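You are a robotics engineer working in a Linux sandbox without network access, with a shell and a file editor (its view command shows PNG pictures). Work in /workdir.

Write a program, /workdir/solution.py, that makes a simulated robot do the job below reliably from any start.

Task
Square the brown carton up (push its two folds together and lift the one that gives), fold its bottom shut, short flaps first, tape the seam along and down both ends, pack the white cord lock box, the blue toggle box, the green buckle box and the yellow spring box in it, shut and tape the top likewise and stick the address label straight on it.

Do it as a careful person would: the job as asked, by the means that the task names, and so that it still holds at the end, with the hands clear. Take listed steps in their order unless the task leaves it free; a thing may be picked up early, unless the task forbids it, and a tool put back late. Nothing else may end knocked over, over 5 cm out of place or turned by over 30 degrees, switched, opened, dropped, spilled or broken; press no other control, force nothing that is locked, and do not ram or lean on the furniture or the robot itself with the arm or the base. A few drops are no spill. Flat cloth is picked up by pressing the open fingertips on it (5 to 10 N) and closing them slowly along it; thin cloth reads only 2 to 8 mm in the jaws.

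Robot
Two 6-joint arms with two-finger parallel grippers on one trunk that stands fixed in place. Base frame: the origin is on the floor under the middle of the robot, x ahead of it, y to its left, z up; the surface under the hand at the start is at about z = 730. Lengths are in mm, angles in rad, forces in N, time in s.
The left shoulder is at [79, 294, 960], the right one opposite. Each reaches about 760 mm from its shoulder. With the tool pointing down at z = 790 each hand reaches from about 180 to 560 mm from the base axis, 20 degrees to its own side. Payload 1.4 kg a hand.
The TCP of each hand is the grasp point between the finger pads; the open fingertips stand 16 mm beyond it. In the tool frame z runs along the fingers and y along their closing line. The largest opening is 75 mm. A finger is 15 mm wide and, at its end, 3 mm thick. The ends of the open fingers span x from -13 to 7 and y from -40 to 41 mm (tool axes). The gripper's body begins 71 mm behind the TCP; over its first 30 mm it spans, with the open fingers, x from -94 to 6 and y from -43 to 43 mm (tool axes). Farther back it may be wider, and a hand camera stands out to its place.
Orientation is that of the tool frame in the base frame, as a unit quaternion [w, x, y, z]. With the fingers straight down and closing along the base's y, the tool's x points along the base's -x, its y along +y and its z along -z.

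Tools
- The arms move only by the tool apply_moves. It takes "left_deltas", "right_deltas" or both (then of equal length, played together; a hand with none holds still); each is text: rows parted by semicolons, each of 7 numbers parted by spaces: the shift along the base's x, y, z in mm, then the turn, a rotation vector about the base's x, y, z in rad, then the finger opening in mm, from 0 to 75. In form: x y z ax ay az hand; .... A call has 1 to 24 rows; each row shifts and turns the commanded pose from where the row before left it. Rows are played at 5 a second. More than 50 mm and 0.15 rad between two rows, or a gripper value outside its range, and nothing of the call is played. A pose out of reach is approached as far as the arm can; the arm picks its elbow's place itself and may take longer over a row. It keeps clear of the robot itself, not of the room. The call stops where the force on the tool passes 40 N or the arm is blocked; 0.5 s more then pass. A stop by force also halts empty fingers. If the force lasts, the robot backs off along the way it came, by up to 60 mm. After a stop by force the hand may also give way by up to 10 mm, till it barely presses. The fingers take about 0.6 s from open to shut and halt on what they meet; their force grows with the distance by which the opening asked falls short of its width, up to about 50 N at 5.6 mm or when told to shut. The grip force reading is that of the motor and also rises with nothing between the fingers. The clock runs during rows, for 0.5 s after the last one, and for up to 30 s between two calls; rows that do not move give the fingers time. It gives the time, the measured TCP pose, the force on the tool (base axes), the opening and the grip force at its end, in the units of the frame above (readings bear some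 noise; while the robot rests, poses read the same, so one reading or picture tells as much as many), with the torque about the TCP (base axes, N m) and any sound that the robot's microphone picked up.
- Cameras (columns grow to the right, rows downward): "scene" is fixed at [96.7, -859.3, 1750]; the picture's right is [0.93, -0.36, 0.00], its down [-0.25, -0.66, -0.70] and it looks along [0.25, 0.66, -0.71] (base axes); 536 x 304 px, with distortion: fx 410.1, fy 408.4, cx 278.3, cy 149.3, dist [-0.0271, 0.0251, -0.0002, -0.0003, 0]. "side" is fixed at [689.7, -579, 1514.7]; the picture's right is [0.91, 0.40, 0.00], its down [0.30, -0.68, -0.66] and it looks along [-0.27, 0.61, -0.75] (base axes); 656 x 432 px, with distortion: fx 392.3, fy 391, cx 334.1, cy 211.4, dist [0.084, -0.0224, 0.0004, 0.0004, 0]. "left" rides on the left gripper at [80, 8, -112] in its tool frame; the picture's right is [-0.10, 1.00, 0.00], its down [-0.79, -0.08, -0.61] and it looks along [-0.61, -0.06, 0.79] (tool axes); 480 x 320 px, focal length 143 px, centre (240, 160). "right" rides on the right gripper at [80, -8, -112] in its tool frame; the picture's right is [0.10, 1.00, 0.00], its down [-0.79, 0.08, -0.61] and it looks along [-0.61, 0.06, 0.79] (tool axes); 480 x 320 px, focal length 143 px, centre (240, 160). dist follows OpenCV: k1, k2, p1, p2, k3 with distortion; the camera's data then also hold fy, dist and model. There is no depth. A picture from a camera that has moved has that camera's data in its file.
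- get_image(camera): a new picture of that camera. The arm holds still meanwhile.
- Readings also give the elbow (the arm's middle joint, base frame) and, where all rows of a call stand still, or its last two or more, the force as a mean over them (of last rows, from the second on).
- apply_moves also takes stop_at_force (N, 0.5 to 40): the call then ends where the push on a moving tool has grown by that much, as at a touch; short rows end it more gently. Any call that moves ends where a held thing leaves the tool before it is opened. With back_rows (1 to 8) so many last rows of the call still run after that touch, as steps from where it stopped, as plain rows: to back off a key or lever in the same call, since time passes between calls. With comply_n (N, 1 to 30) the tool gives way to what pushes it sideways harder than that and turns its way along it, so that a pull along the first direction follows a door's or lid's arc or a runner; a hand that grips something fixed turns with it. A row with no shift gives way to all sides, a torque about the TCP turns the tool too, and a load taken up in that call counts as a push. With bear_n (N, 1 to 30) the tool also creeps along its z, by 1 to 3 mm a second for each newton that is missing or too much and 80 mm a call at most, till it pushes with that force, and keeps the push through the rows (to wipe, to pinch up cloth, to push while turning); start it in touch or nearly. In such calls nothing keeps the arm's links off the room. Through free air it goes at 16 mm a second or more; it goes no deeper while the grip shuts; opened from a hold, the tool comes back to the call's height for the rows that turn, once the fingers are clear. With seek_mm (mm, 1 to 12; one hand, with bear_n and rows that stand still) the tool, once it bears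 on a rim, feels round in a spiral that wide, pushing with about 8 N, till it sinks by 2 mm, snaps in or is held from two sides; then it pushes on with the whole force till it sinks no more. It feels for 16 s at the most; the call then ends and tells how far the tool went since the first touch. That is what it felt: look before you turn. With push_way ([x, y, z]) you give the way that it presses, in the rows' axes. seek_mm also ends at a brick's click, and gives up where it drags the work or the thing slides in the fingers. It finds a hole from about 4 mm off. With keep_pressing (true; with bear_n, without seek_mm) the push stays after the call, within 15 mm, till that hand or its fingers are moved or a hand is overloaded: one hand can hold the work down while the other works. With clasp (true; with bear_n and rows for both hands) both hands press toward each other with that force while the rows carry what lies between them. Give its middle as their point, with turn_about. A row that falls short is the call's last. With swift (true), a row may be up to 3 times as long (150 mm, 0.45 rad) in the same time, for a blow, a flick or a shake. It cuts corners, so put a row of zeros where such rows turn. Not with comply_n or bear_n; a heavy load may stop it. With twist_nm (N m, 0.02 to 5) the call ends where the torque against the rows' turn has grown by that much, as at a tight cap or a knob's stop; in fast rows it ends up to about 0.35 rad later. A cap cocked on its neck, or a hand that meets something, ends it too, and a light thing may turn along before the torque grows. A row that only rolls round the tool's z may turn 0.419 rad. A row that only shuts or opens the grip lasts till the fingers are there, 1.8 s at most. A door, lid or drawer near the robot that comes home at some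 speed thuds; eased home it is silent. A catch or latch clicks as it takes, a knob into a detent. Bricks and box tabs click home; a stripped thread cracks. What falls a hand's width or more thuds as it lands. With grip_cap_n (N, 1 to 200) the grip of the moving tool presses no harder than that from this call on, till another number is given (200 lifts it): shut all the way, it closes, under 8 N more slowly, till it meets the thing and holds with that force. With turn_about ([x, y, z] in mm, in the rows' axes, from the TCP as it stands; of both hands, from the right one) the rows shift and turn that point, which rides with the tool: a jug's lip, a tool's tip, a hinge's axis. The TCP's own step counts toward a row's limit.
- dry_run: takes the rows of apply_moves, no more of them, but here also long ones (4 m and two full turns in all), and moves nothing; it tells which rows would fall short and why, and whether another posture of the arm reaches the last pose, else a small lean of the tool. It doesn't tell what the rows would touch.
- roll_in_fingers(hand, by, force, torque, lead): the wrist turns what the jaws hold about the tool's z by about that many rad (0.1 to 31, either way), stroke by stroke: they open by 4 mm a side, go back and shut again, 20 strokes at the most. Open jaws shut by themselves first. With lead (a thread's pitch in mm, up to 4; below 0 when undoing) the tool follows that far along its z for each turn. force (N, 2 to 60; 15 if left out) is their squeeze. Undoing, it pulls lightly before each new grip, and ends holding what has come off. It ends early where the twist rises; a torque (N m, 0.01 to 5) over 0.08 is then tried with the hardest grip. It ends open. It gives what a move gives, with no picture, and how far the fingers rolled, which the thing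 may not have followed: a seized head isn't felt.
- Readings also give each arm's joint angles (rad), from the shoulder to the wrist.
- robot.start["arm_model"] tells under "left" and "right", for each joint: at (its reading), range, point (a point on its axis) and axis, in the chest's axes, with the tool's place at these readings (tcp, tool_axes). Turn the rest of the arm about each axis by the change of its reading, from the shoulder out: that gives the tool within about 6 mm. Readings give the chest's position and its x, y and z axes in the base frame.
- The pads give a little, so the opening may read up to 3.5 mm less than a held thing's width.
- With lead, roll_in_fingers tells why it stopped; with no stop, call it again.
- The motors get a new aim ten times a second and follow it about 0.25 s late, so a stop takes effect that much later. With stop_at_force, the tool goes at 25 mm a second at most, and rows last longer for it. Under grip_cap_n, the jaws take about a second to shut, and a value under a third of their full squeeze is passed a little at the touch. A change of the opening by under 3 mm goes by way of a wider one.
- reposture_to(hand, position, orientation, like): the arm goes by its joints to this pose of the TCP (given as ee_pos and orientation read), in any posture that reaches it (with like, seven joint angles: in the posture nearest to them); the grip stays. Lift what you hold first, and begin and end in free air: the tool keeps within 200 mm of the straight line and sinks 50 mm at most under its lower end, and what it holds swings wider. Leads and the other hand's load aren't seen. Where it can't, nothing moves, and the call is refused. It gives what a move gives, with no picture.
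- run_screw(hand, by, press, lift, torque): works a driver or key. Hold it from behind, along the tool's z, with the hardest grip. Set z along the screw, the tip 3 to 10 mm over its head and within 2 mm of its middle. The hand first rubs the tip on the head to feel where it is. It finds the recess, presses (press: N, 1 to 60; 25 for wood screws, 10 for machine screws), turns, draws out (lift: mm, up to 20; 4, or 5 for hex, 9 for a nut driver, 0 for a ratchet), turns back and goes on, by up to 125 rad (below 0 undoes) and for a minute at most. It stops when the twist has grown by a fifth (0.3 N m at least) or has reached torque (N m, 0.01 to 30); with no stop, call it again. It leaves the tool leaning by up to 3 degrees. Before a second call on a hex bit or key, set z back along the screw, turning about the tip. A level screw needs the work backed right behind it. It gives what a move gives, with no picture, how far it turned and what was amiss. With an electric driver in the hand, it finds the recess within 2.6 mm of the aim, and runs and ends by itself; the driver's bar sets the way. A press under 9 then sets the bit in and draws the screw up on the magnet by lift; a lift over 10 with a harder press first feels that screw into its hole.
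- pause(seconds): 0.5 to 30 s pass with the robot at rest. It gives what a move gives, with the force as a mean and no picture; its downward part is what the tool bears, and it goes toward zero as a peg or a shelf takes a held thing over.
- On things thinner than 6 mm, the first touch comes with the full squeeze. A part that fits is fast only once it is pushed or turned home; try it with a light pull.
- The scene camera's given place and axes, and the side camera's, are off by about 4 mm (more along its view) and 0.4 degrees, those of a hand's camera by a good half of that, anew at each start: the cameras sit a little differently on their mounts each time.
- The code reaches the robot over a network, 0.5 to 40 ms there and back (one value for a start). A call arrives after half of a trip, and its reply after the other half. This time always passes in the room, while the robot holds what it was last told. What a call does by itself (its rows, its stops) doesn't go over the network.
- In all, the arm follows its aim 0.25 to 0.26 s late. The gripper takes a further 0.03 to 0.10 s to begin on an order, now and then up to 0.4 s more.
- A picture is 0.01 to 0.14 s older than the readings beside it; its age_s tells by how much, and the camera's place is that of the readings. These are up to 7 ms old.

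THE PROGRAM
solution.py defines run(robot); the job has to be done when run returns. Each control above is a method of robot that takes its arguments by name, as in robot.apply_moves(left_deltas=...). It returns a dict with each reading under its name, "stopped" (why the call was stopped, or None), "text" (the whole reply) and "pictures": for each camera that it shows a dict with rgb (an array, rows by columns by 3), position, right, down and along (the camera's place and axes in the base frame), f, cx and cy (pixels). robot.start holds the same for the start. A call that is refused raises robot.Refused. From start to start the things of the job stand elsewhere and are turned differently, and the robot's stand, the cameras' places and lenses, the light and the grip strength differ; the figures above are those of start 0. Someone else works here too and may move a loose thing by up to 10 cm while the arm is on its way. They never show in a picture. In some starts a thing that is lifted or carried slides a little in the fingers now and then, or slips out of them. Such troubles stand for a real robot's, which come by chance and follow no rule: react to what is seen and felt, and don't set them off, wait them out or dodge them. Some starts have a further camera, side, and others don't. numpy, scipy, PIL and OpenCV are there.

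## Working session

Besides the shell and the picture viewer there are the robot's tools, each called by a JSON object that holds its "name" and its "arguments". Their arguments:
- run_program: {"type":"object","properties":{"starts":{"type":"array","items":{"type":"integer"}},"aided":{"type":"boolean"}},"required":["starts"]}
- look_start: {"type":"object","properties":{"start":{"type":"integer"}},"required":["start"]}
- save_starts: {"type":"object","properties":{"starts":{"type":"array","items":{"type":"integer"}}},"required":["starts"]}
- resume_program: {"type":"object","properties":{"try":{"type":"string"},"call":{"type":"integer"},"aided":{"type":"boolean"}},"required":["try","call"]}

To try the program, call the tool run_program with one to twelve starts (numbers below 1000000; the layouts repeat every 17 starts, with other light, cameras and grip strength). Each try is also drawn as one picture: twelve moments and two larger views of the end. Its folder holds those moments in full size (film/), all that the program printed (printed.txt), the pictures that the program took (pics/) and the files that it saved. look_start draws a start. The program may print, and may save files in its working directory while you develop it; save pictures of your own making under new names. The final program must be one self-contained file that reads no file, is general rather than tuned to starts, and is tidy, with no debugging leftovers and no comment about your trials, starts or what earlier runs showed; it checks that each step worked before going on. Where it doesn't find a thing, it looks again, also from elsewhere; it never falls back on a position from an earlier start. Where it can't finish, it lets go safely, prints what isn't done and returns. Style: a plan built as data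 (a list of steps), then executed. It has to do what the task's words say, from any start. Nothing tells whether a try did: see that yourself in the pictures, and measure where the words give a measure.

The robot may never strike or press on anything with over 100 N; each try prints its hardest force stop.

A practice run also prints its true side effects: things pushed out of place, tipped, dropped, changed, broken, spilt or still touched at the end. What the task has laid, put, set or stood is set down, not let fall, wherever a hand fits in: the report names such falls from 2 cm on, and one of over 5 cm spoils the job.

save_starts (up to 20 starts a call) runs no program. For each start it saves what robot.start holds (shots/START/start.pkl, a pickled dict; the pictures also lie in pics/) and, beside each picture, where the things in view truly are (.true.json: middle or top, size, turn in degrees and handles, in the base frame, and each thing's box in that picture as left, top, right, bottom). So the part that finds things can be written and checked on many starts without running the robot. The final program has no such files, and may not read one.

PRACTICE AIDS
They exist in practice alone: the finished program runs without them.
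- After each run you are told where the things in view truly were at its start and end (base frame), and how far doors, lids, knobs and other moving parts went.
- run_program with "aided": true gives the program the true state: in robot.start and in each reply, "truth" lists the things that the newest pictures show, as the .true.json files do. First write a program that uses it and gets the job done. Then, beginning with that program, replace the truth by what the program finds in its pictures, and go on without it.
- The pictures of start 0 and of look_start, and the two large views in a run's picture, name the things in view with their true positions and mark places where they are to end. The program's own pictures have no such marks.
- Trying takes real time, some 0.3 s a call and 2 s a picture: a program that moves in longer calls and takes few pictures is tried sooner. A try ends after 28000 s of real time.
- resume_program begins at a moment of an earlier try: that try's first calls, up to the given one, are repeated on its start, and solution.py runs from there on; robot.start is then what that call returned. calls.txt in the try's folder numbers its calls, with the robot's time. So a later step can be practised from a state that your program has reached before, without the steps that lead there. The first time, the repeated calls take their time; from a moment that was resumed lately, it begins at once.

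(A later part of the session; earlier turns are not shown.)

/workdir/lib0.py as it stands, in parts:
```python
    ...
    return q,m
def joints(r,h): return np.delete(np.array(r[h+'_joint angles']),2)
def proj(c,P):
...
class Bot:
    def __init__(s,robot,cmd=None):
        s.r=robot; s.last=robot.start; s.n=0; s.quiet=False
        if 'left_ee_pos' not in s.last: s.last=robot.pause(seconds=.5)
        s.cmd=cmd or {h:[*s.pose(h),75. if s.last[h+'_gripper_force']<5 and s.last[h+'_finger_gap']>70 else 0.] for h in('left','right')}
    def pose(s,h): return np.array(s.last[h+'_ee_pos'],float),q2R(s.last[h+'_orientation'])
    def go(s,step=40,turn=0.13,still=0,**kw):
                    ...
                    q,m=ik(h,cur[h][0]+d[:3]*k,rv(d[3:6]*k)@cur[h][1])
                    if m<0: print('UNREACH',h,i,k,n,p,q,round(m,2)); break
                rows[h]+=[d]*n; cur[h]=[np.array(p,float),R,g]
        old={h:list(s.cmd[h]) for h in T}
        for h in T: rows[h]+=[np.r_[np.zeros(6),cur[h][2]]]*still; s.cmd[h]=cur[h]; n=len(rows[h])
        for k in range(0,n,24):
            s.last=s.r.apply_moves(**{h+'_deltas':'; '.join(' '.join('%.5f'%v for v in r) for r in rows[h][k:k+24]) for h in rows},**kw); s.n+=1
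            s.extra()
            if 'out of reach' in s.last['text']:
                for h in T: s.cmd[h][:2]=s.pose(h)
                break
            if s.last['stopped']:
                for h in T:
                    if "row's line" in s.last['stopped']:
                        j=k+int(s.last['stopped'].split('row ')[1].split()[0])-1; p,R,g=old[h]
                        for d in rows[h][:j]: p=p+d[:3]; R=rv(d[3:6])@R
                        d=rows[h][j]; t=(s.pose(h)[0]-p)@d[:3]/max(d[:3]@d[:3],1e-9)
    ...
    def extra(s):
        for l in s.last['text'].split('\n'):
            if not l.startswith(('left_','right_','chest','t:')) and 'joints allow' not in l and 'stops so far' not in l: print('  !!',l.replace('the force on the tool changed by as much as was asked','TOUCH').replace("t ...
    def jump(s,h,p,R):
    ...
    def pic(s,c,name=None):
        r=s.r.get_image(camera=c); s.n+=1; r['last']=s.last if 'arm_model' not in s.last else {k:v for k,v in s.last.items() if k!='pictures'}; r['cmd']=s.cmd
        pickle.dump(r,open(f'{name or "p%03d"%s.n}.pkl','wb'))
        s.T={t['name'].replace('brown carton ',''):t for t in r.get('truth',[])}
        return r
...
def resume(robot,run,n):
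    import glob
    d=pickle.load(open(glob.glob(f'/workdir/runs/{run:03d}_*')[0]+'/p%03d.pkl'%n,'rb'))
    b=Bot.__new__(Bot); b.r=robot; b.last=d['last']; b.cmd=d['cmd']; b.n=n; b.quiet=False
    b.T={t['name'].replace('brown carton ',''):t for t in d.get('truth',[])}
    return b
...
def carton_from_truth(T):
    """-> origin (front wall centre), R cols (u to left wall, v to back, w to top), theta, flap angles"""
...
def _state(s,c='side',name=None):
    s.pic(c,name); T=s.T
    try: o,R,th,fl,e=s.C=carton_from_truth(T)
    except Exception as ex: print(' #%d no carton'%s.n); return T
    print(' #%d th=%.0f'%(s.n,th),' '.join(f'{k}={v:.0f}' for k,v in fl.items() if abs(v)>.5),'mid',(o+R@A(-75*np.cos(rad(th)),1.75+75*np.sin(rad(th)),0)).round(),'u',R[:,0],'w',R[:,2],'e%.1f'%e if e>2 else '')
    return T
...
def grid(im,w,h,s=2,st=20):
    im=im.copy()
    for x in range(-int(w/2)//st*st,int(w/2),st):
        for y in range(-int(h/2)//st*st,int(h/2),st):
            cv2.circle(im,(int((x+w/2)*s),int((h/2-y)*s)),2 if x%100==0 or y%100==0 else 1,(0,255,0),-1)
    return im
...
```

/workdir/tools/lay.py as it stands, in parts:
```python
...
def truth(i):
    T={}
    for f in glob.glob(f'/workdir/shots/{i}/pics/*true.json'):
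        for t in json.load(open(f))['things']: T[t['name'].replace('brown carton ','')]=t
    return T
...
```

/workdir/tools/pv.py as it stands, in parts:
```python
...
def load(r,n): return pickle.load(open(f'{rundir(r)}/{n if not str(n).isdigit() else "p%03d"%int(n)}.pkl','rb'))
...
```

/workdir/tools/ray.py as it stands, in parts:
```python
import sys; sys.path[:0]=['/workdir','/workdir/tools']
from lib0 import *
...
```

View /workdir/v/m.png

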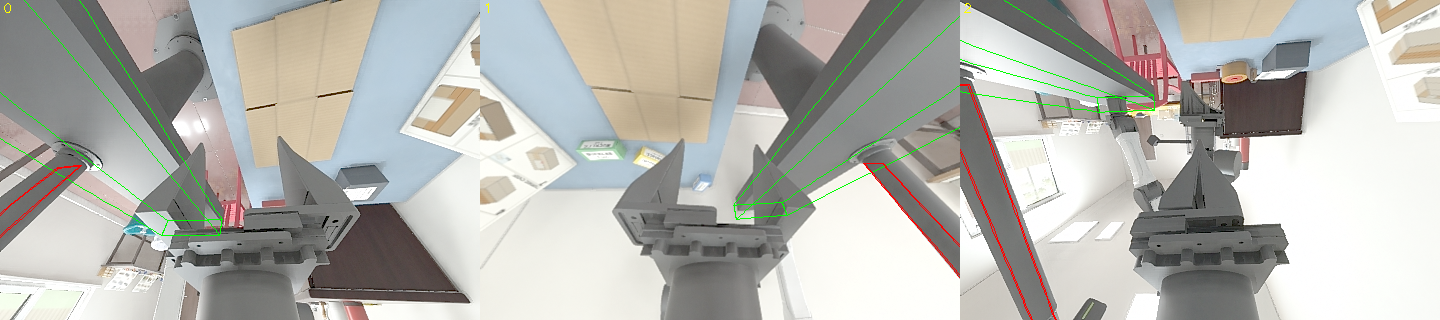

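```bash
mkdir -p /workdir/src; cd /workdir; cat > src/a_base.py <<'E'
"""Erect, tape, pack, close and label a carton with two arms.

The job is the list PLAN at the end of this file. Every step looks at what it is
about to touch, picks hand poses that the arms can reach without hitting anything,
moves, and looks again to see that it worked.

Lengths are in mm, forces in N. Poses are 4 x 4 matrices in the base frame. Angles
are in degrees, except joint angles and rotation vectors, which are in radians.
"""
import itertools

import cv2
import numpy as np
from numpy.linalg import inv, norm
from scipy import sparse
from scipy.spatial.transform import Rotation

X, Y, Z = np.eye(3)
HANDS = ("left", "right")
OTHER = {"left": "right", "right": "left"}
SIGN = {"left": -1, "right": 1}


class Trouble(Exception):
    """Something did not go as it should."""


# ---------------------------------------------------------------------------
# Geometry
# ---------------------------------------------------------------------------

def vec(*values):
    return np.array(values, float)


def unit(v):
    return v / np.maximum(norm(v, axis=-1, keepdims=True), 1e-12)


def sin(angle):
    return np.sin(np.radians(angle))


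def cos(angle):
    return np.cos(np.radians(angle))


def wrap(angle, period=360):
    return (angle + period / 2) % period - period / 2


def heading(angle):
    return vec(cos(angle), sin(angle), 0)


def azimuth(v):
    return np.degrees(np.arctan2(v[..., 1], v[..., 0]))


def shift(x=0, y=0, z=0):
    """Translation; the arguments may be arrays."""
    offset = np.stack(np.broadcast_arrays(x, y, z), -1)
    pose = np.zeros(offset.shape[:-1] + (4, 4)) + np.eye(4)
    pose[..., :3, 3] = offset
    return pose


def turn(axis, angle):
    """Rotation about "x", "y" or "z"; the angle may be an array."""
    i, j = {"x": (1, 2), "y": (2, 0), "z": (0, 1)}[axis]
    pose = np.zeros(np.shape(angle) + (4, 4)) + np.eye(4)
    pose[..., i, i] = pose[..., j, j] = cos(angle)
    pose[..., j, i] = sin(angle)
    pose[..., i, j] = -pose[..., j, i]
    return pose


def spot(x, y, z, yaw):
    return shift(x, y, z) @ turn("z", yaw)


def twist(six):
    """Pose made of a shift and a rotation vector."""
    pose = shift(*six[:3])
    pose[:3, :3] = Rotation.from_rotvec(six[3:6]).as_matrix()
    return pose


def rotation_vector(matrix):
    return Rotation.from_matrix(matrix[..., :3, :3]).as_rotvec()


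def origin(pose):
    return pose[..., :3, 3]


def yaw_of(pose):
    return azimuth(pose[..., :3, 0])


def carry(pose, points):
    """Points (..., n, 3) given in a frame, expressed outside it."""
    return points @ np.swapaxes(pose[..., :3, :3], -1, -2) + pose[..., None, :3, 3]


def point_of(pose, x=0, y=0, z=0):
    return pose[..., :3, :3] @ vec(x, y, z) + origin(pose)


def moved(pose, offset):
    return shift(*np.moveaxis(np.asarray(offset, float), -1, 0)) @ pose


def blend(a, b, share):
    """The pose that lies this share of the way from a to b."""
    step = inv(a) @ b
    return a @ twist(share * np.r_[origin(step), rotation_vector(step)])


def apart(a, b):
    """Distance and angle between two poses."""
    step = inv(a) @ b
    return norm(origin(step)), np.degrees(norm(rotation_vector(step)))


def pointing(direction, lean, roll=0):
    """Tool orientation: fingers down, then swung by lean toward an azimuth."""
    return turn("z", direction) @ turn("y", 180 - np.asarray(lean)) @ turn("z", roll)


def combinations(*values):
    """All combinations of the given values, as one flat array for each."""
    return [grid.ravel().astype(float) for grid in np.meshgrid(*values, indexing="ij")]


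def block(low, high, pose=np.eye(4)):
    """A cuboid between two corners, as (pose of its middle, half sizes)."""
    low, high = vec(*low), vec(*high)
    return pose @ shift(*(low + high) / 2), abs(high - low) / 2


def block_distance(points, blocks):
    """Signed distance from each point to the nearest of the cuboids."""
    flat = points.reshape(-1, 3).T.astype(np.float32)
    nearest = np.full(flat.shape[1], 1e3, np.float32)
    for pose, half in blocks:
        back = inv(pose).astype(np.float32)
        beyond = abs(back[:3, :3] @ flat + back[:3, 3:]) - half[:, None].astype(np.float32)
        outside = np.sqrt((np.maximum(beyond, 0) ** 2).sum(0))
        nearest = np.minimum(nearest, outside + np.minimum(beyond.max(0), 0))
    return nearest.reshape(points.shape[:-1])


def ball_distance(a, b):
    """Least gap between two sets of balls, each given as (..., n, [x, y, z, radius])."""
    p, q = a[..., :3], b[..., :3]
    squared = (p * p).sum(-1)[..., None] + (q * q).sum(-1)[..., None, :] \
        - 2 * p @ np.swapaxes(q, -1, -2)
    return (np.sqrt(abs(squared)) - a[..., 3:] - b[..., None, :, 3]).min((-1, -2))


def carry_balls(pose, balls):
    centres = carry(pose, balls[..., :3])
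    return np.concatenate([centres, np.zeros_like(centres[..., :1]) + balls[..., 3:]], -1)
E
cat > src/b_arm.py <<'E'


# ---------------------------------------------------------------------------
# The arms: kinematics, softness and bulk
# ---------------------------------------------------------------------------

ARM_BASE = {"left": vec(60, 300, 960), "right": vec(60, -300, 960)}
LINKS = np.array([[0, 0, 0], [20, 0, 0], [0, 0, 264], [-60, 0, 245], [0, 0, 74], [0, 0, 0]], float)
JOINT_AXES = "zyyyxz"
WRIST_TO_TCP = vec(44, 0, 166.4)
JOINT_LOW = vec(-2.52, -1.48, 0.09, -1.48, 0.09, -2.0)
JOINT_HIGH = vec(2.96, 2.0, 2.99, 1.48, 3.05, 2.0)
STIFFNESS = vec(80, 80, 80, 10, 10, 10)                 # N m / rad, of the motors
FLEX = vec(0.6, 0.55, 0.65, 5.5, 9.9, 8.0) * 1e-3       # rad / N m, not in the readings
PLAY = vec(0, 0, 0, 1.5, 1.4, 1.3) * 1e-3               # rad, taken up under load
DRAG = vec(5, 10, 10, 8.5, 9, 8) * 1e-3                 # rad that friction holds back
TIP = 16                                                # fingertips beyond the TCP
TIP_CORNERS = np.array([[x, y, TIP] for x in (-11, 5) for y in (-3, 3)], float)
OPEN = 75

# The bulk of an arm as balls: x, y, z, radius.
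LINK_BALLS = {
    1: [[0, 0, z, 42] for z in (0, 66, 132, 198, 264)],
    2: [[-35, 0, 15, 44]] + [[-60, 0, z, 37] for z in (50, 100, 150, 200)],
    3: [[0, 0, 0, 40], [0, 0, 38, 34], [0, 0, 74, 35], [-45, 0, 74, 35], [-72, 0, 74, 35]],
}
PALM_BALLS = ([[x, y, -80, 19] for x in (-76, -44, -10) for y in (-26, 26)]
              + [[-44, 0, -105, 32], [-44, 0, -135, 32], [-78, 0, -100, 18]]
              + [[x, 0, -124, 9] for x in (0, 20, 40, 60)] + [[86, 0, -122, 22]])
FINGER_BALLS = ([[x, 17, -62, 17] for x in (-80, -56, -32, -7)]
                + [[x, 9, -40, 13] for x in (-52, -28, -4)]
                + [[x, 5, -20, 9] for x in (-30, -15, 0)]
                + [[x, 3, -3, 6] for x in (-15, 1)] + [[x, 1.5, 12, 4] for x in (-8, 2)])
ARM_PART = slice(0, sum(len(balls) for balls in LINK_BALLS.values()))
FINGERTIP_BALLS = 8


def link_frames(hand, q):
    """The frames of the six links and of the tool."""
    s = SIGN[hand]
    angles = np.degrees(q - vec(0, 0, 0, 0, np.pi / 2, 0)) * vec(s, 1, 1, 1, s, s)
    frames = [shift(*ARM_BASE[hand])]
    for k, axis in enumerate(JOINT_AXES):
        frames.append(frames[-1] @ shift(*LINKS[k]) @ turn(axis, angles[..., k]))
    return frames[1:] + [frames[-1] @ shift(*WRIST_TO_TCP)]


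def tool_pose(hand, q):
    return link_frames(hand, q)[-1]


def joint_angles(hand, pose):
    """Joint angles for tool poses, and how far (rad) they are from any limit."""
    s, axes = SIGN[hand], pose[..., :3, :3]
    wrist = origin(pose) - axes @ WRIST_TO_TCP - ARM_BASE[hand]
    swing = azimuth(wrist)
    local = turn("z", -swing)[..., :3, :3] @ axes
    pitch = (np.arctan2(local[..., 0, 2], local[..., 2, 2]) + 0.5) % (2 * np.pi) - 0.5
    out = norm(wrist[..., :2], axis=-1) - LINKS[1, 0] - LINKS[4, 2] * np.sin(pitch)
    up = wrist[..., 2] - LINKS[4, 2] * np.cos(pitch)
    span, upper, fore = np.hypot(out, up), norm(LINKS[2]), norm(LINKS[3])
    bend = np.arccos(np.clip((span ** 2 - upper ** 2 - fore ** 2) / (2 * upper * fore), -1, 1))
    shoulder = np.arctan2(out, up) - np.arctan2(fore * np.sin(bend), upper + fore * np.cos(bend))
    elbow = bend - np.arctan2(LINKS[3, 0], LINKS[3, 2])
    q = np.stack([s * np.radians(swing), shoulder, elbow, pitch - shoulder - elbow,
                  np.pi / 2 - s * np.arcsin(np.clip(local[..., 1, 2], -1, 1)),
                  s * np.arctan2(local[..., 1, 0], local[..., 1, 1])], -1)
    spare = np.minimum(q - JOINT_LOW, JOINT_HIGH - q).min(-1)
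    return q, np.minimum(spare, (upper + fore - span - 6) / 200)


def joint_torques(hand, frames, point, force, joints=6):
    """Torques (N m) that a force at a point of the arm puts on its first joints."""
    s = SIGN[hand]
    axes = np.stack([frames[k][..., :3, "xyz".index(a)] for k, a in enumerate(JOINT_AXES)], -2)
    levers = point[..., None, :] - np.stack([origin(frame) for frame in frames[:6]], -2)
    moments = np.cross(levers, np.asarray(force)[..., None, :])
    return (axes * moments).sum(-1) * vec(s, 1, 1, 1, s, s) * (np.arange(6) < joints) / 1000


def unread_bend(hand, q, load=0):
    """How far the joints truly give beyond their readings, under weight and load."""
    frames = link_frames(hand, q)
    torque = (load + joint_torques(hand, frames, point_of(frames[6], -40, 0, -100), -9 * Z)
              + joint_torques(hand, frames, origin(frames[3]), -10 * Z, 3)
              + joint_torques(hand, frames, origin(frames[2]), -12 * Z, 2))
    return FLEX * torque + PLAY * np.tanh(torque / 0.03)


def hand_balls(gap):
    """The balls of a hand in the tool frame; the fingertips come last."""
    fingers = [[x, side * (y + gap / 2), z, r] for x, y, z, r in FINGER_BALLS for side in (-1, 1)]
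    return np.array(PALM_BALLS + fingers, float)


def arm_balls(hand, q, gap):
    frames = link_frames(hand, q)
    parts = [carry_balls(frames[k], np.array(balls, float)) for k, balls in LINK_BALLS.items()]
    return np.concatenate(parts + [carry_balls(frames[6], hand_balls(gap))], -2)
E
cat > tools/s3.py <<'E'
exec(open('/workdir/src/a_base.py').read()+open('/workdir/src/b_arm.py').read())
np.set_printoptions(precision=2,suppress=True,linewidth=200)
BODY=[block((-80,-425,820),(182,425,893)),block((-68,-33,893),(-2,33,1700)),block((0,-900,700),(1200,900,730))]
GUNB=np.array([[x,-17,0,20] for x in(-140,-110,-80,-50)]+[[36+28*cos(a),8+28*sin(a),0,36] for a in range(0,360,60)]+[[100,-35,0,30],[135,-45,0,28]],float)
def grip(gam,rev,gx=-60): return shift(gx,-17,0)@pointing(0,gam,180 if rev else 0)
def gun(d,z,beta): return shift(d,0,z)@turn('y',90-beta)@turn('x',-90)@shift(-141,51,0)
print(gun(0,0,0)[:3,:3])
def path(bf=-50,b0=5): return np.array([gun(*a) for a in((-150,-50,b0),(-126,-50,b0),(-126,0,b0),(-110,13,b0-5),(-40,13,-10),(40,13,-25),(113,13,bf+10),(128,0,bf),(126,-50,bf))])
def clear(h,q,g,extra):
    B=arm_balls(h,q,g); return (block_distance(B[...,5:,:3],BODY+extra)-B[...,5:,3]).min(-1),B
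if __name__=='__main__':
  for gam,rev in((0,1),(20,1),(35,1),(0,0),(25,0),(45,0)):
    print('gam',gam,'rev',rev)
    for az in range(75,226,15):
        cx,cy=combinations(range(340,561,40),range(-250,251,50)); sc=np.full(len(cx),9.)
        for top in(825,897):
            C=spot(cx,cy,top,az)[:,None]; G=C@path(); T=G@grip(gam,rev)
            q,m=joint_angles('right',T); cl,B=clear('right',q,22,[]); GB=carry_balls(G,GUNB); cg=(block_distance(GB[...,:3],BODY[:2])-GB[...,3]).min(-1)
            sc=np.minimum(sc,np.minimum(m,np.minimum(cl,cg)/200).min(-1))
        ok=sc>.12
        if ok.any(): k=sc.argmax(); print('  az',az,'n',ok.sum(),'best %.2f'%sc[k],cx[k],cy[k],'x',cx[ok].min(),cx[ok].max(),'y',cy[ok].min(),cy[ok].max())
E
python3 tools/s3.py
```

```text
[[ 0. -1.  0.]
 [ 0.  0.  1.]
 [-1. -0.  0.]]
gam 0 rev 1
  az 75 n 3 best 0.25 500.0 -250.0 x 500.0 540.0 y -250.0 -200.0
  az 90 n 12 best 0.36 540.0 -250.0 x 420.0 540.0 y -250.0 -100.0
  az 105 n 20 best 0.34 540.0 -100.0 x 420.0 540.0 y -250.0 0.0
  az 120 n 14 best 0.18 540.0 0.0 x 460.0 540.0 y -150.0 50.0
  az 135 n 10 best 0.13 540.0 150.0 x 500.0 540.0 y -50.0 150.0
gam 20 rev 1
  az 90 n 8 best 0.31 500.0 -250.0 x 380.0 540.0 y -250.0 -200.0
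  az 105 n 10 best 0.49 500.0 -250.0 x 460.0 540.0 y -250.0 -100.0
  az 120 n 10 best 0.31 540.0 -100.0 x 500.0 540.0 y -250.0 -50.0
  az 135 n 5 best 0.17 500.0 -100.0 x 500.0 500.0 y -150.0 50.0
gam 35 rev 1
  az 105 n 4 best 0.27 460.0 -250.0 x 460.0 500.0 y -250.0 -200.0
  az 120 n 1 best 0.15 500.0 -100.0 x 500.0 500.0 y -100.0 -100.0
gam 0 rev 0
gam 25 rev 0
gam 45 rev 0
```

```bash
cd /workdir; cat > tools/s4.py <<'E'
from s3 import *
import sys
a,l,r=combinations(range(-180,180,20),(15,30,45,60),range(0,360,30)); O=pointing(a,l,r)@shift(0,0,-16)
def pin(C,B2):
    P=np.array([point_of(C,u,-52,0) for u in(-50,0,50,90)]); T=moved(O[None],P[:,None]).reshape(-1,4,4)
    q,m=joint_angles('left',T); k=np.nonzero(m>.1)[0]
    if not len(k): return -99,None
    cl,B=clear('left',q[k],0,[]); cc=(block_distance(B[:,:-8,:3],[block((-113,-78,-95),(113,78,0),C)])-B[:,:-8,3]).min(-1)
    d=np.minimum(np.minimum(ball_distance(B,B2),cl),cc*8); j=d.argmax(); i=k[j]%len(O)
    return d[j],(k[j]//len(O),a[i],l[i],r[i])
for bf,gam in((-50,0),(-40,0),(-50,15)):
  for az in (90,105,120):
    print('bf',bf,'gam',gam,'az',az)
    for cx in (540,500,460,420,380):
        s=''
        for cy in range(50,-251,-50):
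            sc=9;pp=999
            for top in(825,897):
                C=spot(cx,cy,top,az); G=C@path(bf); T=G@grip(gam,1,-52)
                q,m=joint_angles('right',T); cl,B=clear('right',q,22,[]); GB=carry_balls(G,GUNB); cg=(block_distance(GB[...,:3],BODY[:2])-GB[...,3]).min(-1)
                sc=min(sc,np.minimum(m,np.minimum(cl,cg)/200).min())
                if sc>.05: pp=min(pp,pin(C,np.concatenate([B[-3:],GB[-3:]],1).reshape(-1,4))[0])
            s+='%5.2f/%3d '%(sc,pp) if sc>.05 else '    .     '
        print(' ',cx,s)
E
cd tools; time python3 s4.py
```

```text
[[ 0. -1.  0.]
 [ 0.  0.  1.]
 [-1. -0.  0.]]
bf -50 gam 0 az 90
  540     .         .         .      0.05/-34  0.26/-44  0.30/-43  0.33/-43 
  500     .         .         .      0.15/-26  0.24/-35  0.25/-41  0.27/-43 
  460     .         .         .      0.19/-19  0.19/-30  0.22/-32  0.23/-40 
  420     .         .      0.06/ -6     .         .      0.10/-30  0.15/-38 
  380     .         .         .         .         .         .      0.07/-29 
bf -50 gam 0 az 105
  540     .         .      0.23/-29  0.33/-27  0.31/-32  0.29/-35  0.18/-35 
  500     .      0.09/-14  0.21/-22  0.20/-24  0.19/-30  0.17/-29  0.12/-35 
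  460     .      0.12/-20  0.12/-20  0.11/-22  0.11/-22  0.11/-19  0.07/-23 
  420     .      0.10/-23  0.10/-11  0.10/ -8  0.10/ -9  0.10/-13     .     
  380     .         .         .         .         .         .         .     
bf -50 gam 0 az 120
  540  0.18/-19  0.17/-16  0.16/-12  0.15/-16  0.14/ -8  0.06/  4     .     
  500  0.11/-12  0.10/-13  0.10/ -2  0.10/  2  0.10/  9     .         .     
  460  0.10/-11  0.10/ -6  0.10/ 11  0.10/ 18  0.08/ 23     .         .     
  420  0.06/ -6  0.06/ -2  0.06/ 18  0.06/ 20  0.05/ 27     .         .     
  380     .         .         .         .         .         .         .     
bf -40 gam 0 az 90
  540     .         .         .      0.16/-40  0.29/-40  0.30/-39  0.33/-32 
  500     .         .      0.05/-30  0.24/-37  0.24/-33  0.25/-28  0.27/-34 
  460     .         .      0.14/-23  0.19/-34  0.19/-29  0.22/-22  0.23/-18 
  420     .         .      0.06/-22     .         .      0.10/-19  0.19/-18 
  380     .         .         .         .         .         .      0.07/-18 
bf -40 gam 0 az 105
  540     .      0.10/-35  0.31/-28  0.37/-24  0.38/-19  0.32/-18  0.24/-18 
  500     .      0.18/-29  0.31/-26  0.31/-16  0.30/-16  0.26/-10  0.18/-18 
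  460     .      0.25/-19  0.25/-19  0.24/-11  0.24/ -7  0.22/ -7  0.13/ -9 
  420  0.08/-25  0.23/-17  0.22/-14  0.22/ -8  0.22/ -7  0.18/  4  0.09/  1 
  380  0.07/-21  0.07/-15  0.07/ -8  0.07/ -6  0.07/ -1  0.07/  5  0.06/ 17 
bf -40 gam 0 az 120
  540  0.26/-22  0.31/-15  0.30/ -7  0.29/  2  0.23/ 12  0.15/ 17  0.08/ -3 
  500  0.24/-15  0.24/-13  0.24/ -3  0.23/  9  0.18/ 18  0.10/ 17     .     
  460  0.23/ -6  0.23/  0  0.23/  9  0.23/ 16  0.14/ 26  0.06/ 26     .     
  420  0.13/ -5  0.13/  7  0.13/ 18  0.13/ 26  0.12/ 26     .         .     
  380     .         .         .         .         .         .         .     
bf -50 gam 15 az 90
  540     .         .         .         .         .      0.17/-47  0.36/-48 
  500     .         .         .         .      0.06/-42  0.27/-47  0.40/-46 
  460     .         .         .         .      0.13/-40  0.28/-43  0.33/-39 
  420     .         .         .         .      0.18/-41  0.22/-42  0.26/-40 
  380     .         .         .         .      0.13/-39  0.16/-42  0.18/-35 
bf -50 gam 15 az 105
  540     .         .         .      0.19/-38  0.39/-36  0.50/-40  0.48/-37 
  500     .         .         .      0.26/-37  0.43/-33  0.41/-34  0.39/-35 
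  460     .         .      0.09/-25  0.32/-26  0.33/-22  0.33/-19  0.33/-23 
  420     .         .      0.12/-30  0.13/-15  0.13/ -9  0.13/-13  0.13/ -9 
  380     .         .         .         .         .         .         .     
bf -50 gam 15 az 120
  540     .      0.18/-16  0.37/-12  0.36/-16  0.35/ -8  0.33/  4  0.25/-11 
  500     .      0.24/-16  0.29/ -2  0.29/  2  0.29/  9  0.29/  6  0.29/  6 
  460     .      0.14/-12  0.14/  2  0.14/ 18  0.14/ 23  0.14/ 26  0.14/  9 
  420     .         .         .         .         .         .         .     
  380     .         .         .         .         .         .         .     
real	0m14.681s
user	0m11.302s
sys	0m3.675s
```

```bash
cd /workdir; cat > tools/s5.py <<'E'
from s3 import *
a,l,r=combinations(range(-180,180,20),(15,30,45,60),range(0,360,15)); O=pointing(a,l,r)@shift(0,0,-16)
def hold(C,B2):
    y=O[:,:3,1]; k0=np.nonzero((abs(y[:,2])<.05)&(abs(y@C[:3,1])>.6))[0]
    P=np.array([point_of(C,u,0,0) for u in(-30,0,30,60)]); T=moved(O[None,k0],P[:,None]).reshape(-1,4,4)
    q,m=joint_angles('right',T); k=np.nonzero(m>.1)[0]
    if not len(k): return -99,None
    cl,B=clear('right',q[k],75,[]); cc=(block_distance(B[:,:-8,:3],[block((-113,-78,-95),(113,78,0),C)])-B[:,:-8,3]).min(-1)
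    d=np.minimum(np.minimum(ball_distance(B,B2),cl),cc*8); j=d.argmax(); i=k0[k[j]%len(k0)]
    return d[j],(k[j]//len(k0),a[i],l[i],r[i])
for bf,gam in((-45,0),):
  for az in (45,60,75,90):
    print('bf',bf,'gam',gam,'az',az)
    for cx in (540,500,460,420,380):
        s=''
        for cy in range(250,-101,-50):
            sc=9;pp=999
            for top in(825,897):
                C=spot(cx,cy,top,az); G=C@path(bf,0); T=G@grip(gam,1,-52)
                q,m=joint_angles('left',T); cl,B=clear('left',q,22,[]); GB=carry_balls(G,GUNB); cg=(block_distance(GB[...,:3],BODY[:2])-GB[...,3]).min(-1)
                sc=min(sc,np.minimum(m,np.minimum(cl,cg)/200).min())
                if sc>.05: pp=min(pp,hold(C,np.concatenate([B[1:4],GB[1:4]],1).reshape(-1,4))[0])
            s+='%5.2f/%3d '%(sc,pp) if sc>.05 else '    .     '
        print(' ',cx,s)
E
cd tools; time python3 s5.py | tail -n +4
```

```text
bf -45 gam 0 az 45
  540     .         .      0.05/-31  0.11/ -6  0.15/ -8  0.16/ -8  0.15/-14  0.13/-21 
  500  0.06/-38  0.15/ -6  0.24/ -6  0.27/ -6  0.32/ -7  0.35/ -8  0.35/-12  0.32/-20 
  460     .         .      0.15/ -4  0.20/ -6  0.20/ -6  0.20/ -8  0.20/-10  0.20/-18 
  420     .         .         .         .         .         .         .         .     
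  380     .         .         .         .         .         .         .         .     
bf -45 gam 0 az 60
  540  0.22/-99  0.29/-34  0.33/-33  0.38/-33  0.45/-33  0.48/-33  0.44/-34  0.24/-38 
  500  0.22/-40  0.26/-32  0.29/-33  0.34/-33  0.39/-14  0.37/-26  0.38/-33  0.32/-33 
  460  0.09/-38  0.20/-31  0.26/ -7  0.29/ -7  0.28/-12  0.27/-22  0.27/-33  0.29/-29 
  420     .      0.09/ -7  0.09/  0  0.09/ -7  0.09/ -7  0.09/-19  0.09/-24  0.09/-24 
  380     .         .         .         .         .         .         .         .     
bf -45 gam 0 az 75
  540  0.32/-99  0.36/-38  0.34/-39  0.30/-40  0.28/-38  0.27/-42  0.16/-40     .     
  500  0.28/-36  0.30/-37  0.25/-38  0.21/-34  0.18/-34  0.17/-34  0.18/-34     .     
  460  0.25/-35  0.22/-34  0.16/-30  0.12/-34  0.09/-34  0.08/-34  0.09/-34  0.10/-35 
  420  0.16/-34  0.14/-30  0.08/-29     .         .         .         .         .     
  380  0.05/-28  0.05/-30     .         .         .         .         .         .     
bf -45 gam 0 az 90
  540  0.25/-99  0.19/-38  0.14/-38  0.11/-42  0.09/-47  0.06/-47     .         .     
  500  0.18/-40  0.11/-38  0.06/-37     .         .         .         .         .     
  460  0.11/-40     .         .         .         .         .         .         .     
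  420     .         .         .         .         .         .         .         .     
  380     .         .         .         .         .         .         .         .     
real	0m1.518s
user	0m1.362s
sys	0m0.224s
```

```bash
cd /workdir
cat > src/c_things.py <<'E'


# ---------------------------------------------------------------------------
# The things of the job, as the program knows them
# ---------------------------------------------------------------------------

TABLE = 730
ROBOT_BODY = [block((-80, -425, 820), (182, 425, 893)), block((-68, -33, 893), (-2, 33, 1700)),
              block((-25, -75, 0), (125, 75, 820))]

CARD = 3.5
HALF_LENGTH, HALF_WIDTH = 110, 75           # inside the carton
LONG_HINGE, SHORT_HINGE = 45.5, 42          # creases, from the carton's middle
FLAP = 76
END, TOP = HALF_LENGTH + CARD, LONG_HINGE + CARD / 2
SHORT_SIDES, LONG_SIDES = (0, 2), (1, 3)    # side k of the carton faces 90 k degrees

BOX_HALF = vec(47.5, 25, 18)
BOXES = ("white cord lock box", "blue toggle box", "green buckle box", "yellow spring box")

ROLLER, ROLLER_RADIUS = vec(141, -51, 0), 12.5
ROLL, ROLL_RADIUS = vec(36, 8, 0), 55
LABEL_HALF = vec(57, 38, 0.3)


class Thing:
    """A rigid thing: cuboids for keeping clear of it, balls for carrying it."""

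    def __init__(self, pose, shape, balls=(), weight=0, middle=(0, 0, 0)):
        self.pose, self.shape = pose, shape
        self.balls, self.weight, self.middle = np.array(balls, float), weight, vec(*middle)

    def blocks(self):
        return [(self.pose @ pose, half) for pose, half in self.shape]

    def at(self, pose, **changes):
        """A copy that stands elsewhere."""
        twin = copy.copy(self)
        vars(twin).update(changes, pose=pose)
        return twin


class Carton(Thing):
    """x runs along the seam and z along the creases between the walls.

    skew is 0 when it is square and -90 when it lies flat. flaps[0] are the four
    flaps at the +z end and flaps[1] the others, each 0 when straight and 90 when shut.
    """

    def __init__(self, pose, skew):
        super().__init__(pose, [])
        self.skew, self.flaps = skew, np.zeros((2, 4))

    def wall(self, side):
        """Frame in the middle of a wall, x pointing outward."""
        facing, lean = self.pose @ turn("z", 180 * (side // 2)), turn("z", -self.skew)
        if side in SHORT_SIDES:
            return facing @ shift(HALF_LENGTH) @ lean @ shift(CARD / 2)
        return facing @ shift(*point_of(lean, y=HALF_WIDTH)) @ turn("z", 90) @ shift(CARD / 2)

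    def flap(self, side, angle, end=0):
        """Frame in the middle of a flap's crease: z along the flap, x out of its outer face."""
        height = SHORT_HINGE if side in SHORT_SIDES else LONG_HINGE
        return self.wall(side) @ turn("x", 180 * end) @ shift(z=height) @ turn("y", -angle)

    def blocks(self):
        plates = []
        for side in range(4):
            short = side in SHORT_SIDES
            wide, high = (HALF_WIDTH, SHORT_HINGE) if short else (HALF_LENGTH, LONG_HINGE)
            plates.append((self.wall(side), vec(CARD / 2, wide, high)))
            for end in range(2):
                plates.append((self.flap(side, self.flaps[end, side], end) @ shift(z=FLAP / 2),
                               vec(CARD / 2, wide - (3.5 if short else 2), FLAP / 2)))
        return plates

    def folded(self, changes):
        """A copy with some of the upper flaps at other angles."""
        flaps = self.flaps.copy()
        for side, angle in changes.items():
            flaps[0, side] = angle
        return self.at(self.pose, flaps=flaps)


def make_box(pose):
    balls = [[x, y, 0, 19] for x in (-32, -11, 11, 32) for y in (-9, 9)]
    return Thing(pose, [block(-BOX_HALF, BOX_HALF)], balls, 1)


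def make_gun(pose):
    """x runs from the handle to the head, z is up when it lies on the table."""
    shape = [block((-155, -29, -17), (-20, -5, 17)), block((-20, -48, -29), (92, 64, 29)),
             block((80, -65, -29), (155, -15, 29))]
    balls = ([[x, -17, 0, 19] for x in (-140, -115, -90, -65, -40)]
             + [[*(ROLL + 28 * heading(a)), 33] for a in range(0, 360, 60)]
             + [[x, y, z, 16] for x, y in ((100, -35), (122, -36), (140, -50)) for z in (-14, 14)])
    return Thing(pose, shape, balls, 4.5, (22, 0, 0))


def make_label(pose):
    balls = [[x, y, 0, 8] for x in (-50, -25, 0, 25, 50) for y in (-32, 0, 32)]
    return Thing(pose, [block(-LABEL_HALF, LABEL_HALF)], balls)


def make_feeder(label_pose):
    return Thing(label_pose, [block((-32, -55, -75), (84, 55, -1))])


def make_stand(pose):
    """The instruction card; the frame is on the table under the middle of its lower edge."""
    return Thing(pose, [block((0, -212, 0), (195, 212, 6)),
                        block((-4, -212, 0), (20, 212, 312), turn("y", 30))])


def make_table(pose, depth, width):
    """The frame is in the middle of the near edge. Nothing may reach beyond the far edges."""
    half = width / 2
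    table = Thing(pose, [block((0, -half, -40), (depth, half, 0))])
    room = Thing(pose, [block((-600, half + 20, -700), (depth, half + 300, 900)),
                        block((depth, -half, -700), (depth + 300, half, 900)),
                        block((200, -half - 400, -700), (depth, -half - 30, 320))])
    return table, room
E
cat > src/d_motion.py <<'E'


# ---------------------------------------------------------------------------
# Moving the arms
# ---------------------------------------------------------------------------

# Where the tool is to be, its opening, and the force that it is to exert at a point of its own.
Aim = collections.namedtuple("Aim", "pose gap force at", defaults=(0, np.zeros(3), vec(0, 0, TIP)))

FAST, STEADY, SLOW = 38, 16, 8              # mm a row
ROOM = 22                                   # clearance on the way
LEVERS = vec(400, 400, 350, 260, 220, 160)  # mm a radian, to weigh the joints


class Arm:
    def __init__(self, hand):
        self.offset = np.zeros(6)           # true joint angles less their readings
        self.mount = None                   # camera in the tool frame
        self.reading = None
        self.command = None                 # the pose that the robot was last told
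        self.sure = False                   # whether that pose is known exactly
        self.lead = np.zeros(6)             # how far the command runs ahead, against friction
        self.aim = None
        self.held = None                    # a Thing whose pose is in the tool frame
        self.hand = hand

    def load(self, q, aim):
        frames = link_frames(self.hand, q)
        torque = joint_torques(self.hand, frames, point_of(frames[6], *aim.at), -aim.force)
        if self.held:
            middle = point_of(frames[6] @ self.held.pose, *self.held.middle)
            torque = torque + joint_torques(self.hand, frames, middle, -self.held.weight * Z)
        return torque

    def angles(self):
        """The true joint angles."""
        q = self.reading + self.offset
        return q + unread_bend(self.hand, q, self.load(q, self.aim))

    def pose(self):
        return tool_pose(self.hand, self.angles())

    def settings(self, aim):
        """For an aim: what the joints will read, and what they must be told."""
        q = joint_angles(self.hand, aim.pose)[0]
        load = self.load(q, aim)
        reading = q - self.offset - unread_bend(self.hand, q, load)
        return reading, reading - load / STIFFNESS

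    def balls(self, q, gap, held=None):
        balls, held = arm_balls(self.hand, q, gap), held or self.held
        if held is None:
            return balls
        cargo = carry_balls(tool_pose(self.hand, q) @ held.pose, held.balls)
        return np.concatenate([balls, cargo], -2)


class Mover:
    """The robot together with what it knows of the things around it."""

    def __init__(self, robot):
        self.robot, self.things = robot, {}
        self.arms = {hand: Arm(hand) for hand in HANDS}
        self.random = np.random.default_rng(0)
        self.note(robot.start)
        for hand in HANDS:
            self.arms[hand].aim = Aim(None, OPEN)
            self.restart(hand)

    def note(self, reply):
        self.reply = {key: value for key, value in reply.items() if key != "pictures"}
        for hand, arm in self.arms.items():
            arm.reading = np.delete(np.array(reply[hand + "_joint angles"], float), 2)

    def opening(self, hand):
        return float(self.reply[hand + "_finger_gap"])

    def read_pose(self, hand):
        pose = shift(*self.reply[hand + "_ee_pos"])
        pose[:3, :3] = Rotation.from_quat(np.roll(self.reply[hand + "_orientation"], -1)).as_matrix()
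        return pose

    def restart(self, hand):
        """Go on from where the arm has come to rest."""
        arm = self.arms[hand]
        arm.command, arm.sure, arm.lead = self.read_pose(hand), False, np.zeros(6)
        arm.aim = Aim(None, arm.aim.gap)
        arm.aim = Aim(arm.pose(), arm.aim.gap)

    def anchor(self, hand):
        """Make the robot's commanded pose equal to the one kept here."""
        arm = self.arms[hand]
        quaternion = np.roll(Rotation.from_matrix(arm.command[:3, :3]).as_quat(), 1)
        try:
            self.note(self.robot.reposture_to(hand=hand, position=origin(arm.command).tolist(),
                                              orientation=quaternion.tolist(),
                                              like=list(self.reply[hand + "_joint angles"])))
            arm.sure = not self.reply["stopped"]
        except self.robot.Refused:
            arm.sure = False

    def wait(self, seconds):
        self.note(self.robot.pause(seconds=seconds))

    def send(self, commands):
        """Play lists of (commanded pose, opening), one list for each hand that moves."""
        rows = {hand: [] for hand in commands}
        for step in zip(*commands.values()):
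            changes = {}
            for hand, (pose, gap) in zip(commands, step):
                before, self.arms[hand].command = self.arms[hand].command, pose
                changes[hand] = np.r_[origin(pose) - origin(before),
                                      rotation_vector(pose @ inv(before)), gap]
            parts = int(max(max(norm(c[:3]) / 49, norm(c[3:6]) / 0.148) for c in changes.values())) + 1
            for hand, c in changes.items():
                rows[hand] += [" ".join(f"{v:.6f}" for v in (*c[:6] / parts, c[6]))] * parts
        for first in range(0, max(map(len, rows.values())), 24):
            self.note(self.robot.apply_moves(
                **{hand + "_deltas": "; ".join(rows[hand][first:first + 24]) for hand in rows}))
            if self.reply["stopped"] or "out of reach" in self.reply["text"]:
                for hand in rows:
                    self.restart(hand)
                raise Trouble(f"the arm stopped ({self.reply['stopped'] or 'out of reach'})")

    def move(self, paths, speed=STEADY, dwell=0):
        """Move the hands in step along straight lines through their lists of aims."""
        commands = {hand: [] for hand in paths}
        for k in range(max(map(len, paths.values()))):
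            goals = {hand: aims[min(k, len(aims) - 1)] for hand, aims in paths.items()}
            rows = max(self.rows_needed(hand, goal, speed) for hand, goal in goals.items())
            for hand, goal in goals.items():
                arm = self.arms[hand]
                start, before = arm.aim, arm.settings(arm.aim)[0]
                at = goal.at if goal.force.any() else start.at
                for share in np.arange(1, rows + 1) / rows:
                    force = start.force + share * (goal.force - start.force)
                    reading, told = arm.settings(Aim(blend(start.pose, goal.pose, share), 0, force, at))
                    arm.lead = np.clip(arm.lead + 2 * (reading - before), -DRAG, DRAG)
                    before = reading
                    commands[hand].append((tool_pose(hand, told + arm.lead), goal.gap))
                arm.aim = goal
        self.send({hand: rows + rows[-1:] * dwell for hand, rows in commands.items()})

    def rows_needed(self, hand, goal, speed):
        start = self.arms[hand].aim
        distance, angle = apart(start.pose, goal.pose)
        return int(max(distance / speed, angle / (2 + speed / 7), norm(goal.force - start.force) / 2.5)) + 1

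    def settle(self, hand, tolerance=1.0):
        """Trim away what friction has left of the way to the aim. Only in free air."""
        arm = self.arms[hand]
        wanted, told = arm.settings(arm.aim)
        for _ in range(3):
            if norm(point_of(arm.pose(), *arm.aim.at) - point_of(arm.aim.pose, *arm.aim.at)) < tolerance:
                return
            miss = wanted - arm.reading
            back = (miss * arm.lead < 0) & (abs(miss) * LEVERS > tolerance / 2)
            arm.lead = np.where(back, 0.7 * DRAG * np.sign(miss), arm.lead + miss)
            self.send({hand: [(tool_pose(hand, told + arm.lead), arm.aim.gap)] * 2})

    def grip(self, hand, gap):
        self.move({hand: [self.arms[hand].aim._replace(gap=gap)]}, dwell=4)

    def nudge(self, offsets, speed=STEADY):
        """Shift the hands, leaving off any push."""
        self.move({hand: [Aim(moved(self.arms[hand].aim.pose, offset), self.arms[hand].aim.gap)]
                   for hand, offset in offsets.items()}, speed)

    # -- Keeping clear -------------------------------------------------------

    def obstacles(self, skip=()):
        return ROBOT_BODY + [b for name, thing in self.things.items() if name not in skip
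                             for b in thing.blocks()]

    def standing_balls(self, hand):
        arm = self.arms[hand]
        return arm.balls(arm.angles(), self.opening(hand))

    def route(self, hand, start, goal, gap):
        """Joint angles from start to goal that keep clear of everything (a lazy road map)."""
        arm, blocks, other = self.arms[hand], self.obstacles(), self.standing_balls(OTHER[hand])

        def room(q):
            balls = arm.balls(q, gap)
            to_other = norm(balls[..., None, :3] - other[:, :3], axis=-1) - other[:, 3]
            return balls[..., :3], np.minimum(block_distance(balls[..., :3], blocks),
                                              to_other.min(-1)) - balls[..., 3]

        ends = [room(start), room(goal)]

        def free(q):
            centres, clearance = room(q)
            need = ROOM
            for end_centres, end_clearance in ends:
                need = np.minimum(need, end_clearance - 2 + 0.12 * norm(centres - end_centres, axis=-1))
            return (clearance >= need).all(-1) & (abs(joint_angles(hand, tool_pose(hand, q))[0] - q) < 0.01).all(-1)

        def line(a, b):
            return np.linspace(a, b, int(norm((b - a) * LEVERS) / 15) + 2)

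        if free(line(start, goal)).all():
            return [start, goal]
        for count in (120, 400):
            nodes = self.stepping_stones(hand, start, goal, count)
            nodes = np.vstack([start, goal, nodes[free(nodes)]])
            cost = norm((nodes[:, None] - nodes) * LEVERS, axis=-1)
            cost = cost * (1 + cost / 1000) + 30
            proven = set()
            for _ in range(2 * count):
                before = csgraph.dijkstra(cost, indices=1, return_predecessors=True)[1]
                if before[0] < 0:
                    break
                path = [0]
                while path[-1] != 1:
                    path.append(before[path[-1]])
                for a, b in zip(path, path[1:]):
                    if (a, b) in proven or free(line(nodes[a], nodes[b])).all():
                        proven.add((a, b))
                    else:
                        cost[a, b] = cost[b, a] = 0
                if proven.issuperset(zip(path, path[1:])):
                    return list(nodes[path])
        raise Trouble(f"no free way for the {hand} arm")

    def stepping_stones(self, hand, start, goal, count):
        """Postures near the two ends and above the way between them."""
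        share = np.clip(self.random.uniform(-0.5, 1.5, (count, 1)), 0, 1)
        size = self.random.uniform(0.1, 1, (count, 1))
        q = start + share * (goal - start) + 0.35 * size ** 2 * self.random.normal(size=(count, 6))
        poses = tool_pose(hand, q) @ shift(z=-self.random.uniform(0, 80, count) * size[:, 0])
        offsets = size * (self.random.normal(size=(count, 3)) * 90 * size + 200 * Z)
        q, spare = joint_angles(hand, moved(poses, offsets))
        return np.clip(q, JOINT_LOW + 0.1, JOINT_HIGH - 0.1)[(spare > -0.6) & (q[:, 2] > 0.7)]

    def travel(self, hand, pose, gap=None):
        """Bring a hand to a pose in free air, round whatever is in the way."""
        arm = self.arms[hand]
        gap = arm.aim.gap if gap is None else gap
        goal, spare = joint_angles(hand, pose)
        if spare < 0:
            raise Trouble(f"the {hand} arm does not reach")
        width = self.opening(hand) if arm.held else max(gap, arm.aim.gap)
        corners = self.route(hand, joint_angles(hand, arm.aim.pose)[0], goal, width)
        stride = 22 if arm.held else 34
        path = np.vstack([np.linspace(a, b, int(norm((b - a) * LEVERS) / stride) + 2)[1:]
                          for a, b in zip(corners, corners[1:])])
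        self.move({hand: [Aim(p, gap) for p in tool_pose(hand, path)]}, 50, dwell=1)
        if not arm.sure:
            self.anchor(hand)

    def merit(self, hand, poses, gap, near=(), skip=(), held=None, mind_other=True):
        """How well tool poses (candidates, moments) can be taken up, in mm of room to spare.

        near: the things that the fingertips work on, either one list or a list for each
        moment. The rest of the hand only has to miss those. Above 0 a candidate will do.
        """
        arm = self.arms[hand]
        q, spare = joint_angles(hand, poses)
        spare = np.minimum(spare, np.minimum(q - arm.offset - JOINT_LOW, JOINT_HIGH - q + arm.offset).min(-1))
        score = np.minimum(120 * spare.min(-1), 30)
        fit = score > 0
        score[~fit] -= 100
        if fit.any():
            balls = arm.balls(q[fit], gap, held)
            room = (block_distance(balls[..., :3], self.obstacles(skip)) - balls[..., 3])[..., 1:].min((-1, -2)) - 4
            if mind_other:
                room = np.minimum(room, ball_distance(balls, self.standing_balls(OTHER[hand])).min(-1) - 5)
            body = balls[..., :ARM_PART.stop + len(hand_balls(0)) - FINGERTIP_BALLS, :]
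            for k in range(poses.shape[1]):
                things = near[k] if near and isinstance(near[0], list) else near
                blocks = [b for thing in things for b in thing.blocks()]
                room = np.minimum(room, 4 * (block_distance(body[:, k, :, :3], blocks) - body[:, k, :, 3]).min(-1))
            score[fit] = np.minimum(score[fit], room)
        return score
E
sed -i 's/^import itertools/import collections\nimport copy\nimport itertools/; s/^from scipy import sparse/from scipy import sparse\nfrom scipy.sparse import csgraph/' src/a_base.py
cat > dev.py <<'E'
"""development harness: loads src/*.py into one namespace, counts calls, saves/resumes state"""
import glob,pickle,sys,time,types,os
sys.path[:0]=['/workdir','/workdir/tools']
S=types.ModuleType('core'); sys.modules['core']=S
for f in sorted(glob.glob(os.environ.get('SRC','/workdir/src')+'/*.py')): exec(compile(open(f).read(),f,'exec'),S.__dict__)
from core import *
import lib0
np.set_printoptions(precision=1,suppress=True,linewidth=200)
class Tap:
    def __init__(s,r,n=0): s.r=r; s.n=n; s.start=r.start; s.Refused=r.Refused; s.truth=r.start.get('truth',[]); s.pics=0
    def __getattr__(s,k):
        f=getattr(s.r,k)
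        def g(**kw):
            r=f(**kw); s.n+=1
            if k=='get_image': s.truth=r.get('truth',[]); s.pics+=1
            else:
                for l in r['text'].split('\n'):
                    if l and not l.startswith(('left_','right_','chest','t:')) and 'joints allow' not in l and 'stops so far' not in l: print('  !!',s.n,l[:160])
            return r
        return g
def save(m,name=None):
    r=m.robot; m.robot=None; pickle.dump(m,open('s%03d.pk'%r.n,'wb')); m.robot=r
    if name: print('[%s: call %d]'%(name,r.n))
def restore(robot,run,n,start='*'):
    m=pickle.load(open(glob.glob(f'/workdir/runs/{run:03d}_start{start}')[0]+'/s%03d.pk'%n,'rb')); m.robot=Tap(robot,n); return m
def TT(m): return {t['name'].replace('brown carton ',''):t for t in m.robot.truth}
def true_carton(T):
    o,R,th,fl,e=lib0.carton_from_truth(T); P=np.eye(4); P[:3,:3]=R; P[:3,3]=o+R@vec(-75*cos(th),1.75+75*sin(th),0)
    c=Carton(P,th-90); c.flaps=np.array([[fl.get(k+e,np.nan) for k in 'lbrf'] for e in 'tb'])
    if R[2,2]<-.7: c.pose=P@turn('x',180); c.skew=-c.skew; c.flaps=c.flaps[::-1][:,[0,3,2,1]]
    if abs(R[2,2])>.7 and c.pose[1,0]<0: c.pose=c.pose@turn('z',180); c.flaps=np.roll(c.flaps,2,1)
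    return c
def snap(m,cam='side',name=None):
    r=m.robot.get_image(camera=cam); r['last']=m.reply if 'arm_model' not in m.reply else {k:v for k,v in m.reply.items() if k!='arm_model'}
    pickle.dump(r,open((name or 'p%03d'%m.robot.n)+'.pkl','wb')); return TT(m)
def state(m,cam='side',note=''):
    T=snap(m,cam)
    try: c=true_carton(T)
    except Exception: print(m.robot.n,note,'no carton'); return m.things.get('carton')
    print('#%d'%m.robot.n,note,'c',origin(c.pose).round(),'yaw %.0f skew %.0f'%(yaw_of(c.pose),c.skew),c.flaps[0].round(),*(['tilt %.0f'%np.degrees(np.arccos(min(1,c.pose[2,2])))] if c.pose[2,2]<.999 else []))
    old=m.things.get('carton'); c.flaps=np.where(np.isnan(c.flaps),old.flaps if old else 0,c.flaps); m.things['carton']=c; save(m); return c
def start4(robot,n=0,old=None):
    """Mover with the known calibration and furniture of start 4"""
    from cal4 import CAL
    from lay import truth
    r=Tap(robot,n)
    if old: d=pickle.load(open(glob.glob(f'/workdir/runs/{old:03d}_*')[0]+'/p%03d.pkl'%n,'rb')); r.start=d['last']
    m=Mover(r); T=truth(4)
    for h,a in m.arms.items():
        a.offset=CAL[4][h][0]+vec(0,4.2,-.9,0,0,0)/1e3
        if old: a.aim=Aim(None,d['cmd'][h][2])
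        m.restart(h)
        if old: a.command=np.eye(4); a.command[:3,3],a.command[:3,:3]=d['cmd'][h][:2]
    m.things['table'],m.things['room']=make_table(spot(255,-58,730,0),710,1056); m.things['stand']=make_stand(spot(730,55,730,0))
    for b in BOXES: m.things[b]=make_box(spot(*T[b]['centre'],T[b]['yaw']))
    L=spot(643,-357,805,0); m.things['label']=make_label(L); m.things['feeder']=make_feeder(L); m.things['gun']=make_gun(spot(383,-431,759,73))
    return m
E
cat > solution.py <<'E'
import sys; sys.path.insert(0,'/workdir')
from dev import *
def run(robot):
    m=start4(robot); a=m.arms['right']; h='right'
    m.travel('left',shift(330,300,930)@pointing(0,20))
    err=lambda:(point_of(a.pose(),z=16)-point_of(a.aim.pose,z=16))
    def probe(name,O,gap,x=450,y=0):
        P=shift(x,y,737)@O@shift(z=-16)
        k=joint_angles(h,np.array([P,moved(P,70*Z)]))[1].min()
        if k<0: print(name,'unreach',k); return
        try:
            m.travel(h,moved(P,75*Z),gap); e0=err(); m.settle(h); e1=err()
            B=carry_balls(P,hand_balls(gap)); k=(B[:,2]-B[:,3]).argmin(); low=737-(B[k,2]-B[k,3])
            m.move({h:[Aim(moved(P,(low+5)*Z),gap),Aim(moved(P,(low-25)*Z),gap)]},SLOW,2)
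            p=a.pose(); B=carry_balls(p,hand_balls(gap)); d=p[2,:3]*-1
            print(name,'err',e0,e1,'down in tool',(d*100).round(),'support %.1f'%(p[2,3]-737),'balls %.1f'%(p[2,3]-(B[:,2]-B[:,3]).min()),'lag %.1f'%err()[2],m.reply['right_wrist_force'])
            m.nudge({h:70*Z})
        except Trouble as t: print(name,t); m.nudge({h:70*Z})
    probe('down',pointing(40,0),0)
    for l in(30,45,55,65): probe('slant%d'%l,pointing(100,l,180),0)
    for l in(45,60,70): probe('closed%d'%l,pointing(60,l,90),0,500)
    for l in(45,60,70): probe('open%d'%l,pointing(60,l,90),75,500)
    m.travel(h,shift(330,-300,930)@pointing(0,20)); h='left'; a=m.arms[h]
    for b in BOXES[1:]:
        B=m.things[b].pose; l,r=combinations((0,15,30,-15,-30),(0,180)); O=B@pointing(r,l)@shift(z=-16); C=np.stack([O,moved(O,70*Z)],1)
        s=m.merit(h,C,70,near=[m.things[b],m.things['table']],skip=(b,'table'))-abs(l)/5; P=O[s.argmax()]
        m.travel(h,moved(P,60*Z),70); m.settle(h); m.move({h:[Aim(P,70)]},SLOW); m.grip(h,0); F=[]
        for g in (0,70):
            m.move({h:[Aim(moved(P,50*Z),g)]},SLOW,4); f=m.reply['left_mean force'][2]; m.move({h:[Aim(moved(P,80*Z),g),Aim(moved(P,50*Z),g)]},SLOW,4); F.append((f+m.reply['left_mean force'][2])/2)
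            if not g: w=m.opening(h); m.move({h:[Aim(P,0)]},SLOW); m.grip(h,70)
        print(b,w,F,F[0]-F[1])
E
```

```text
(no output)
```

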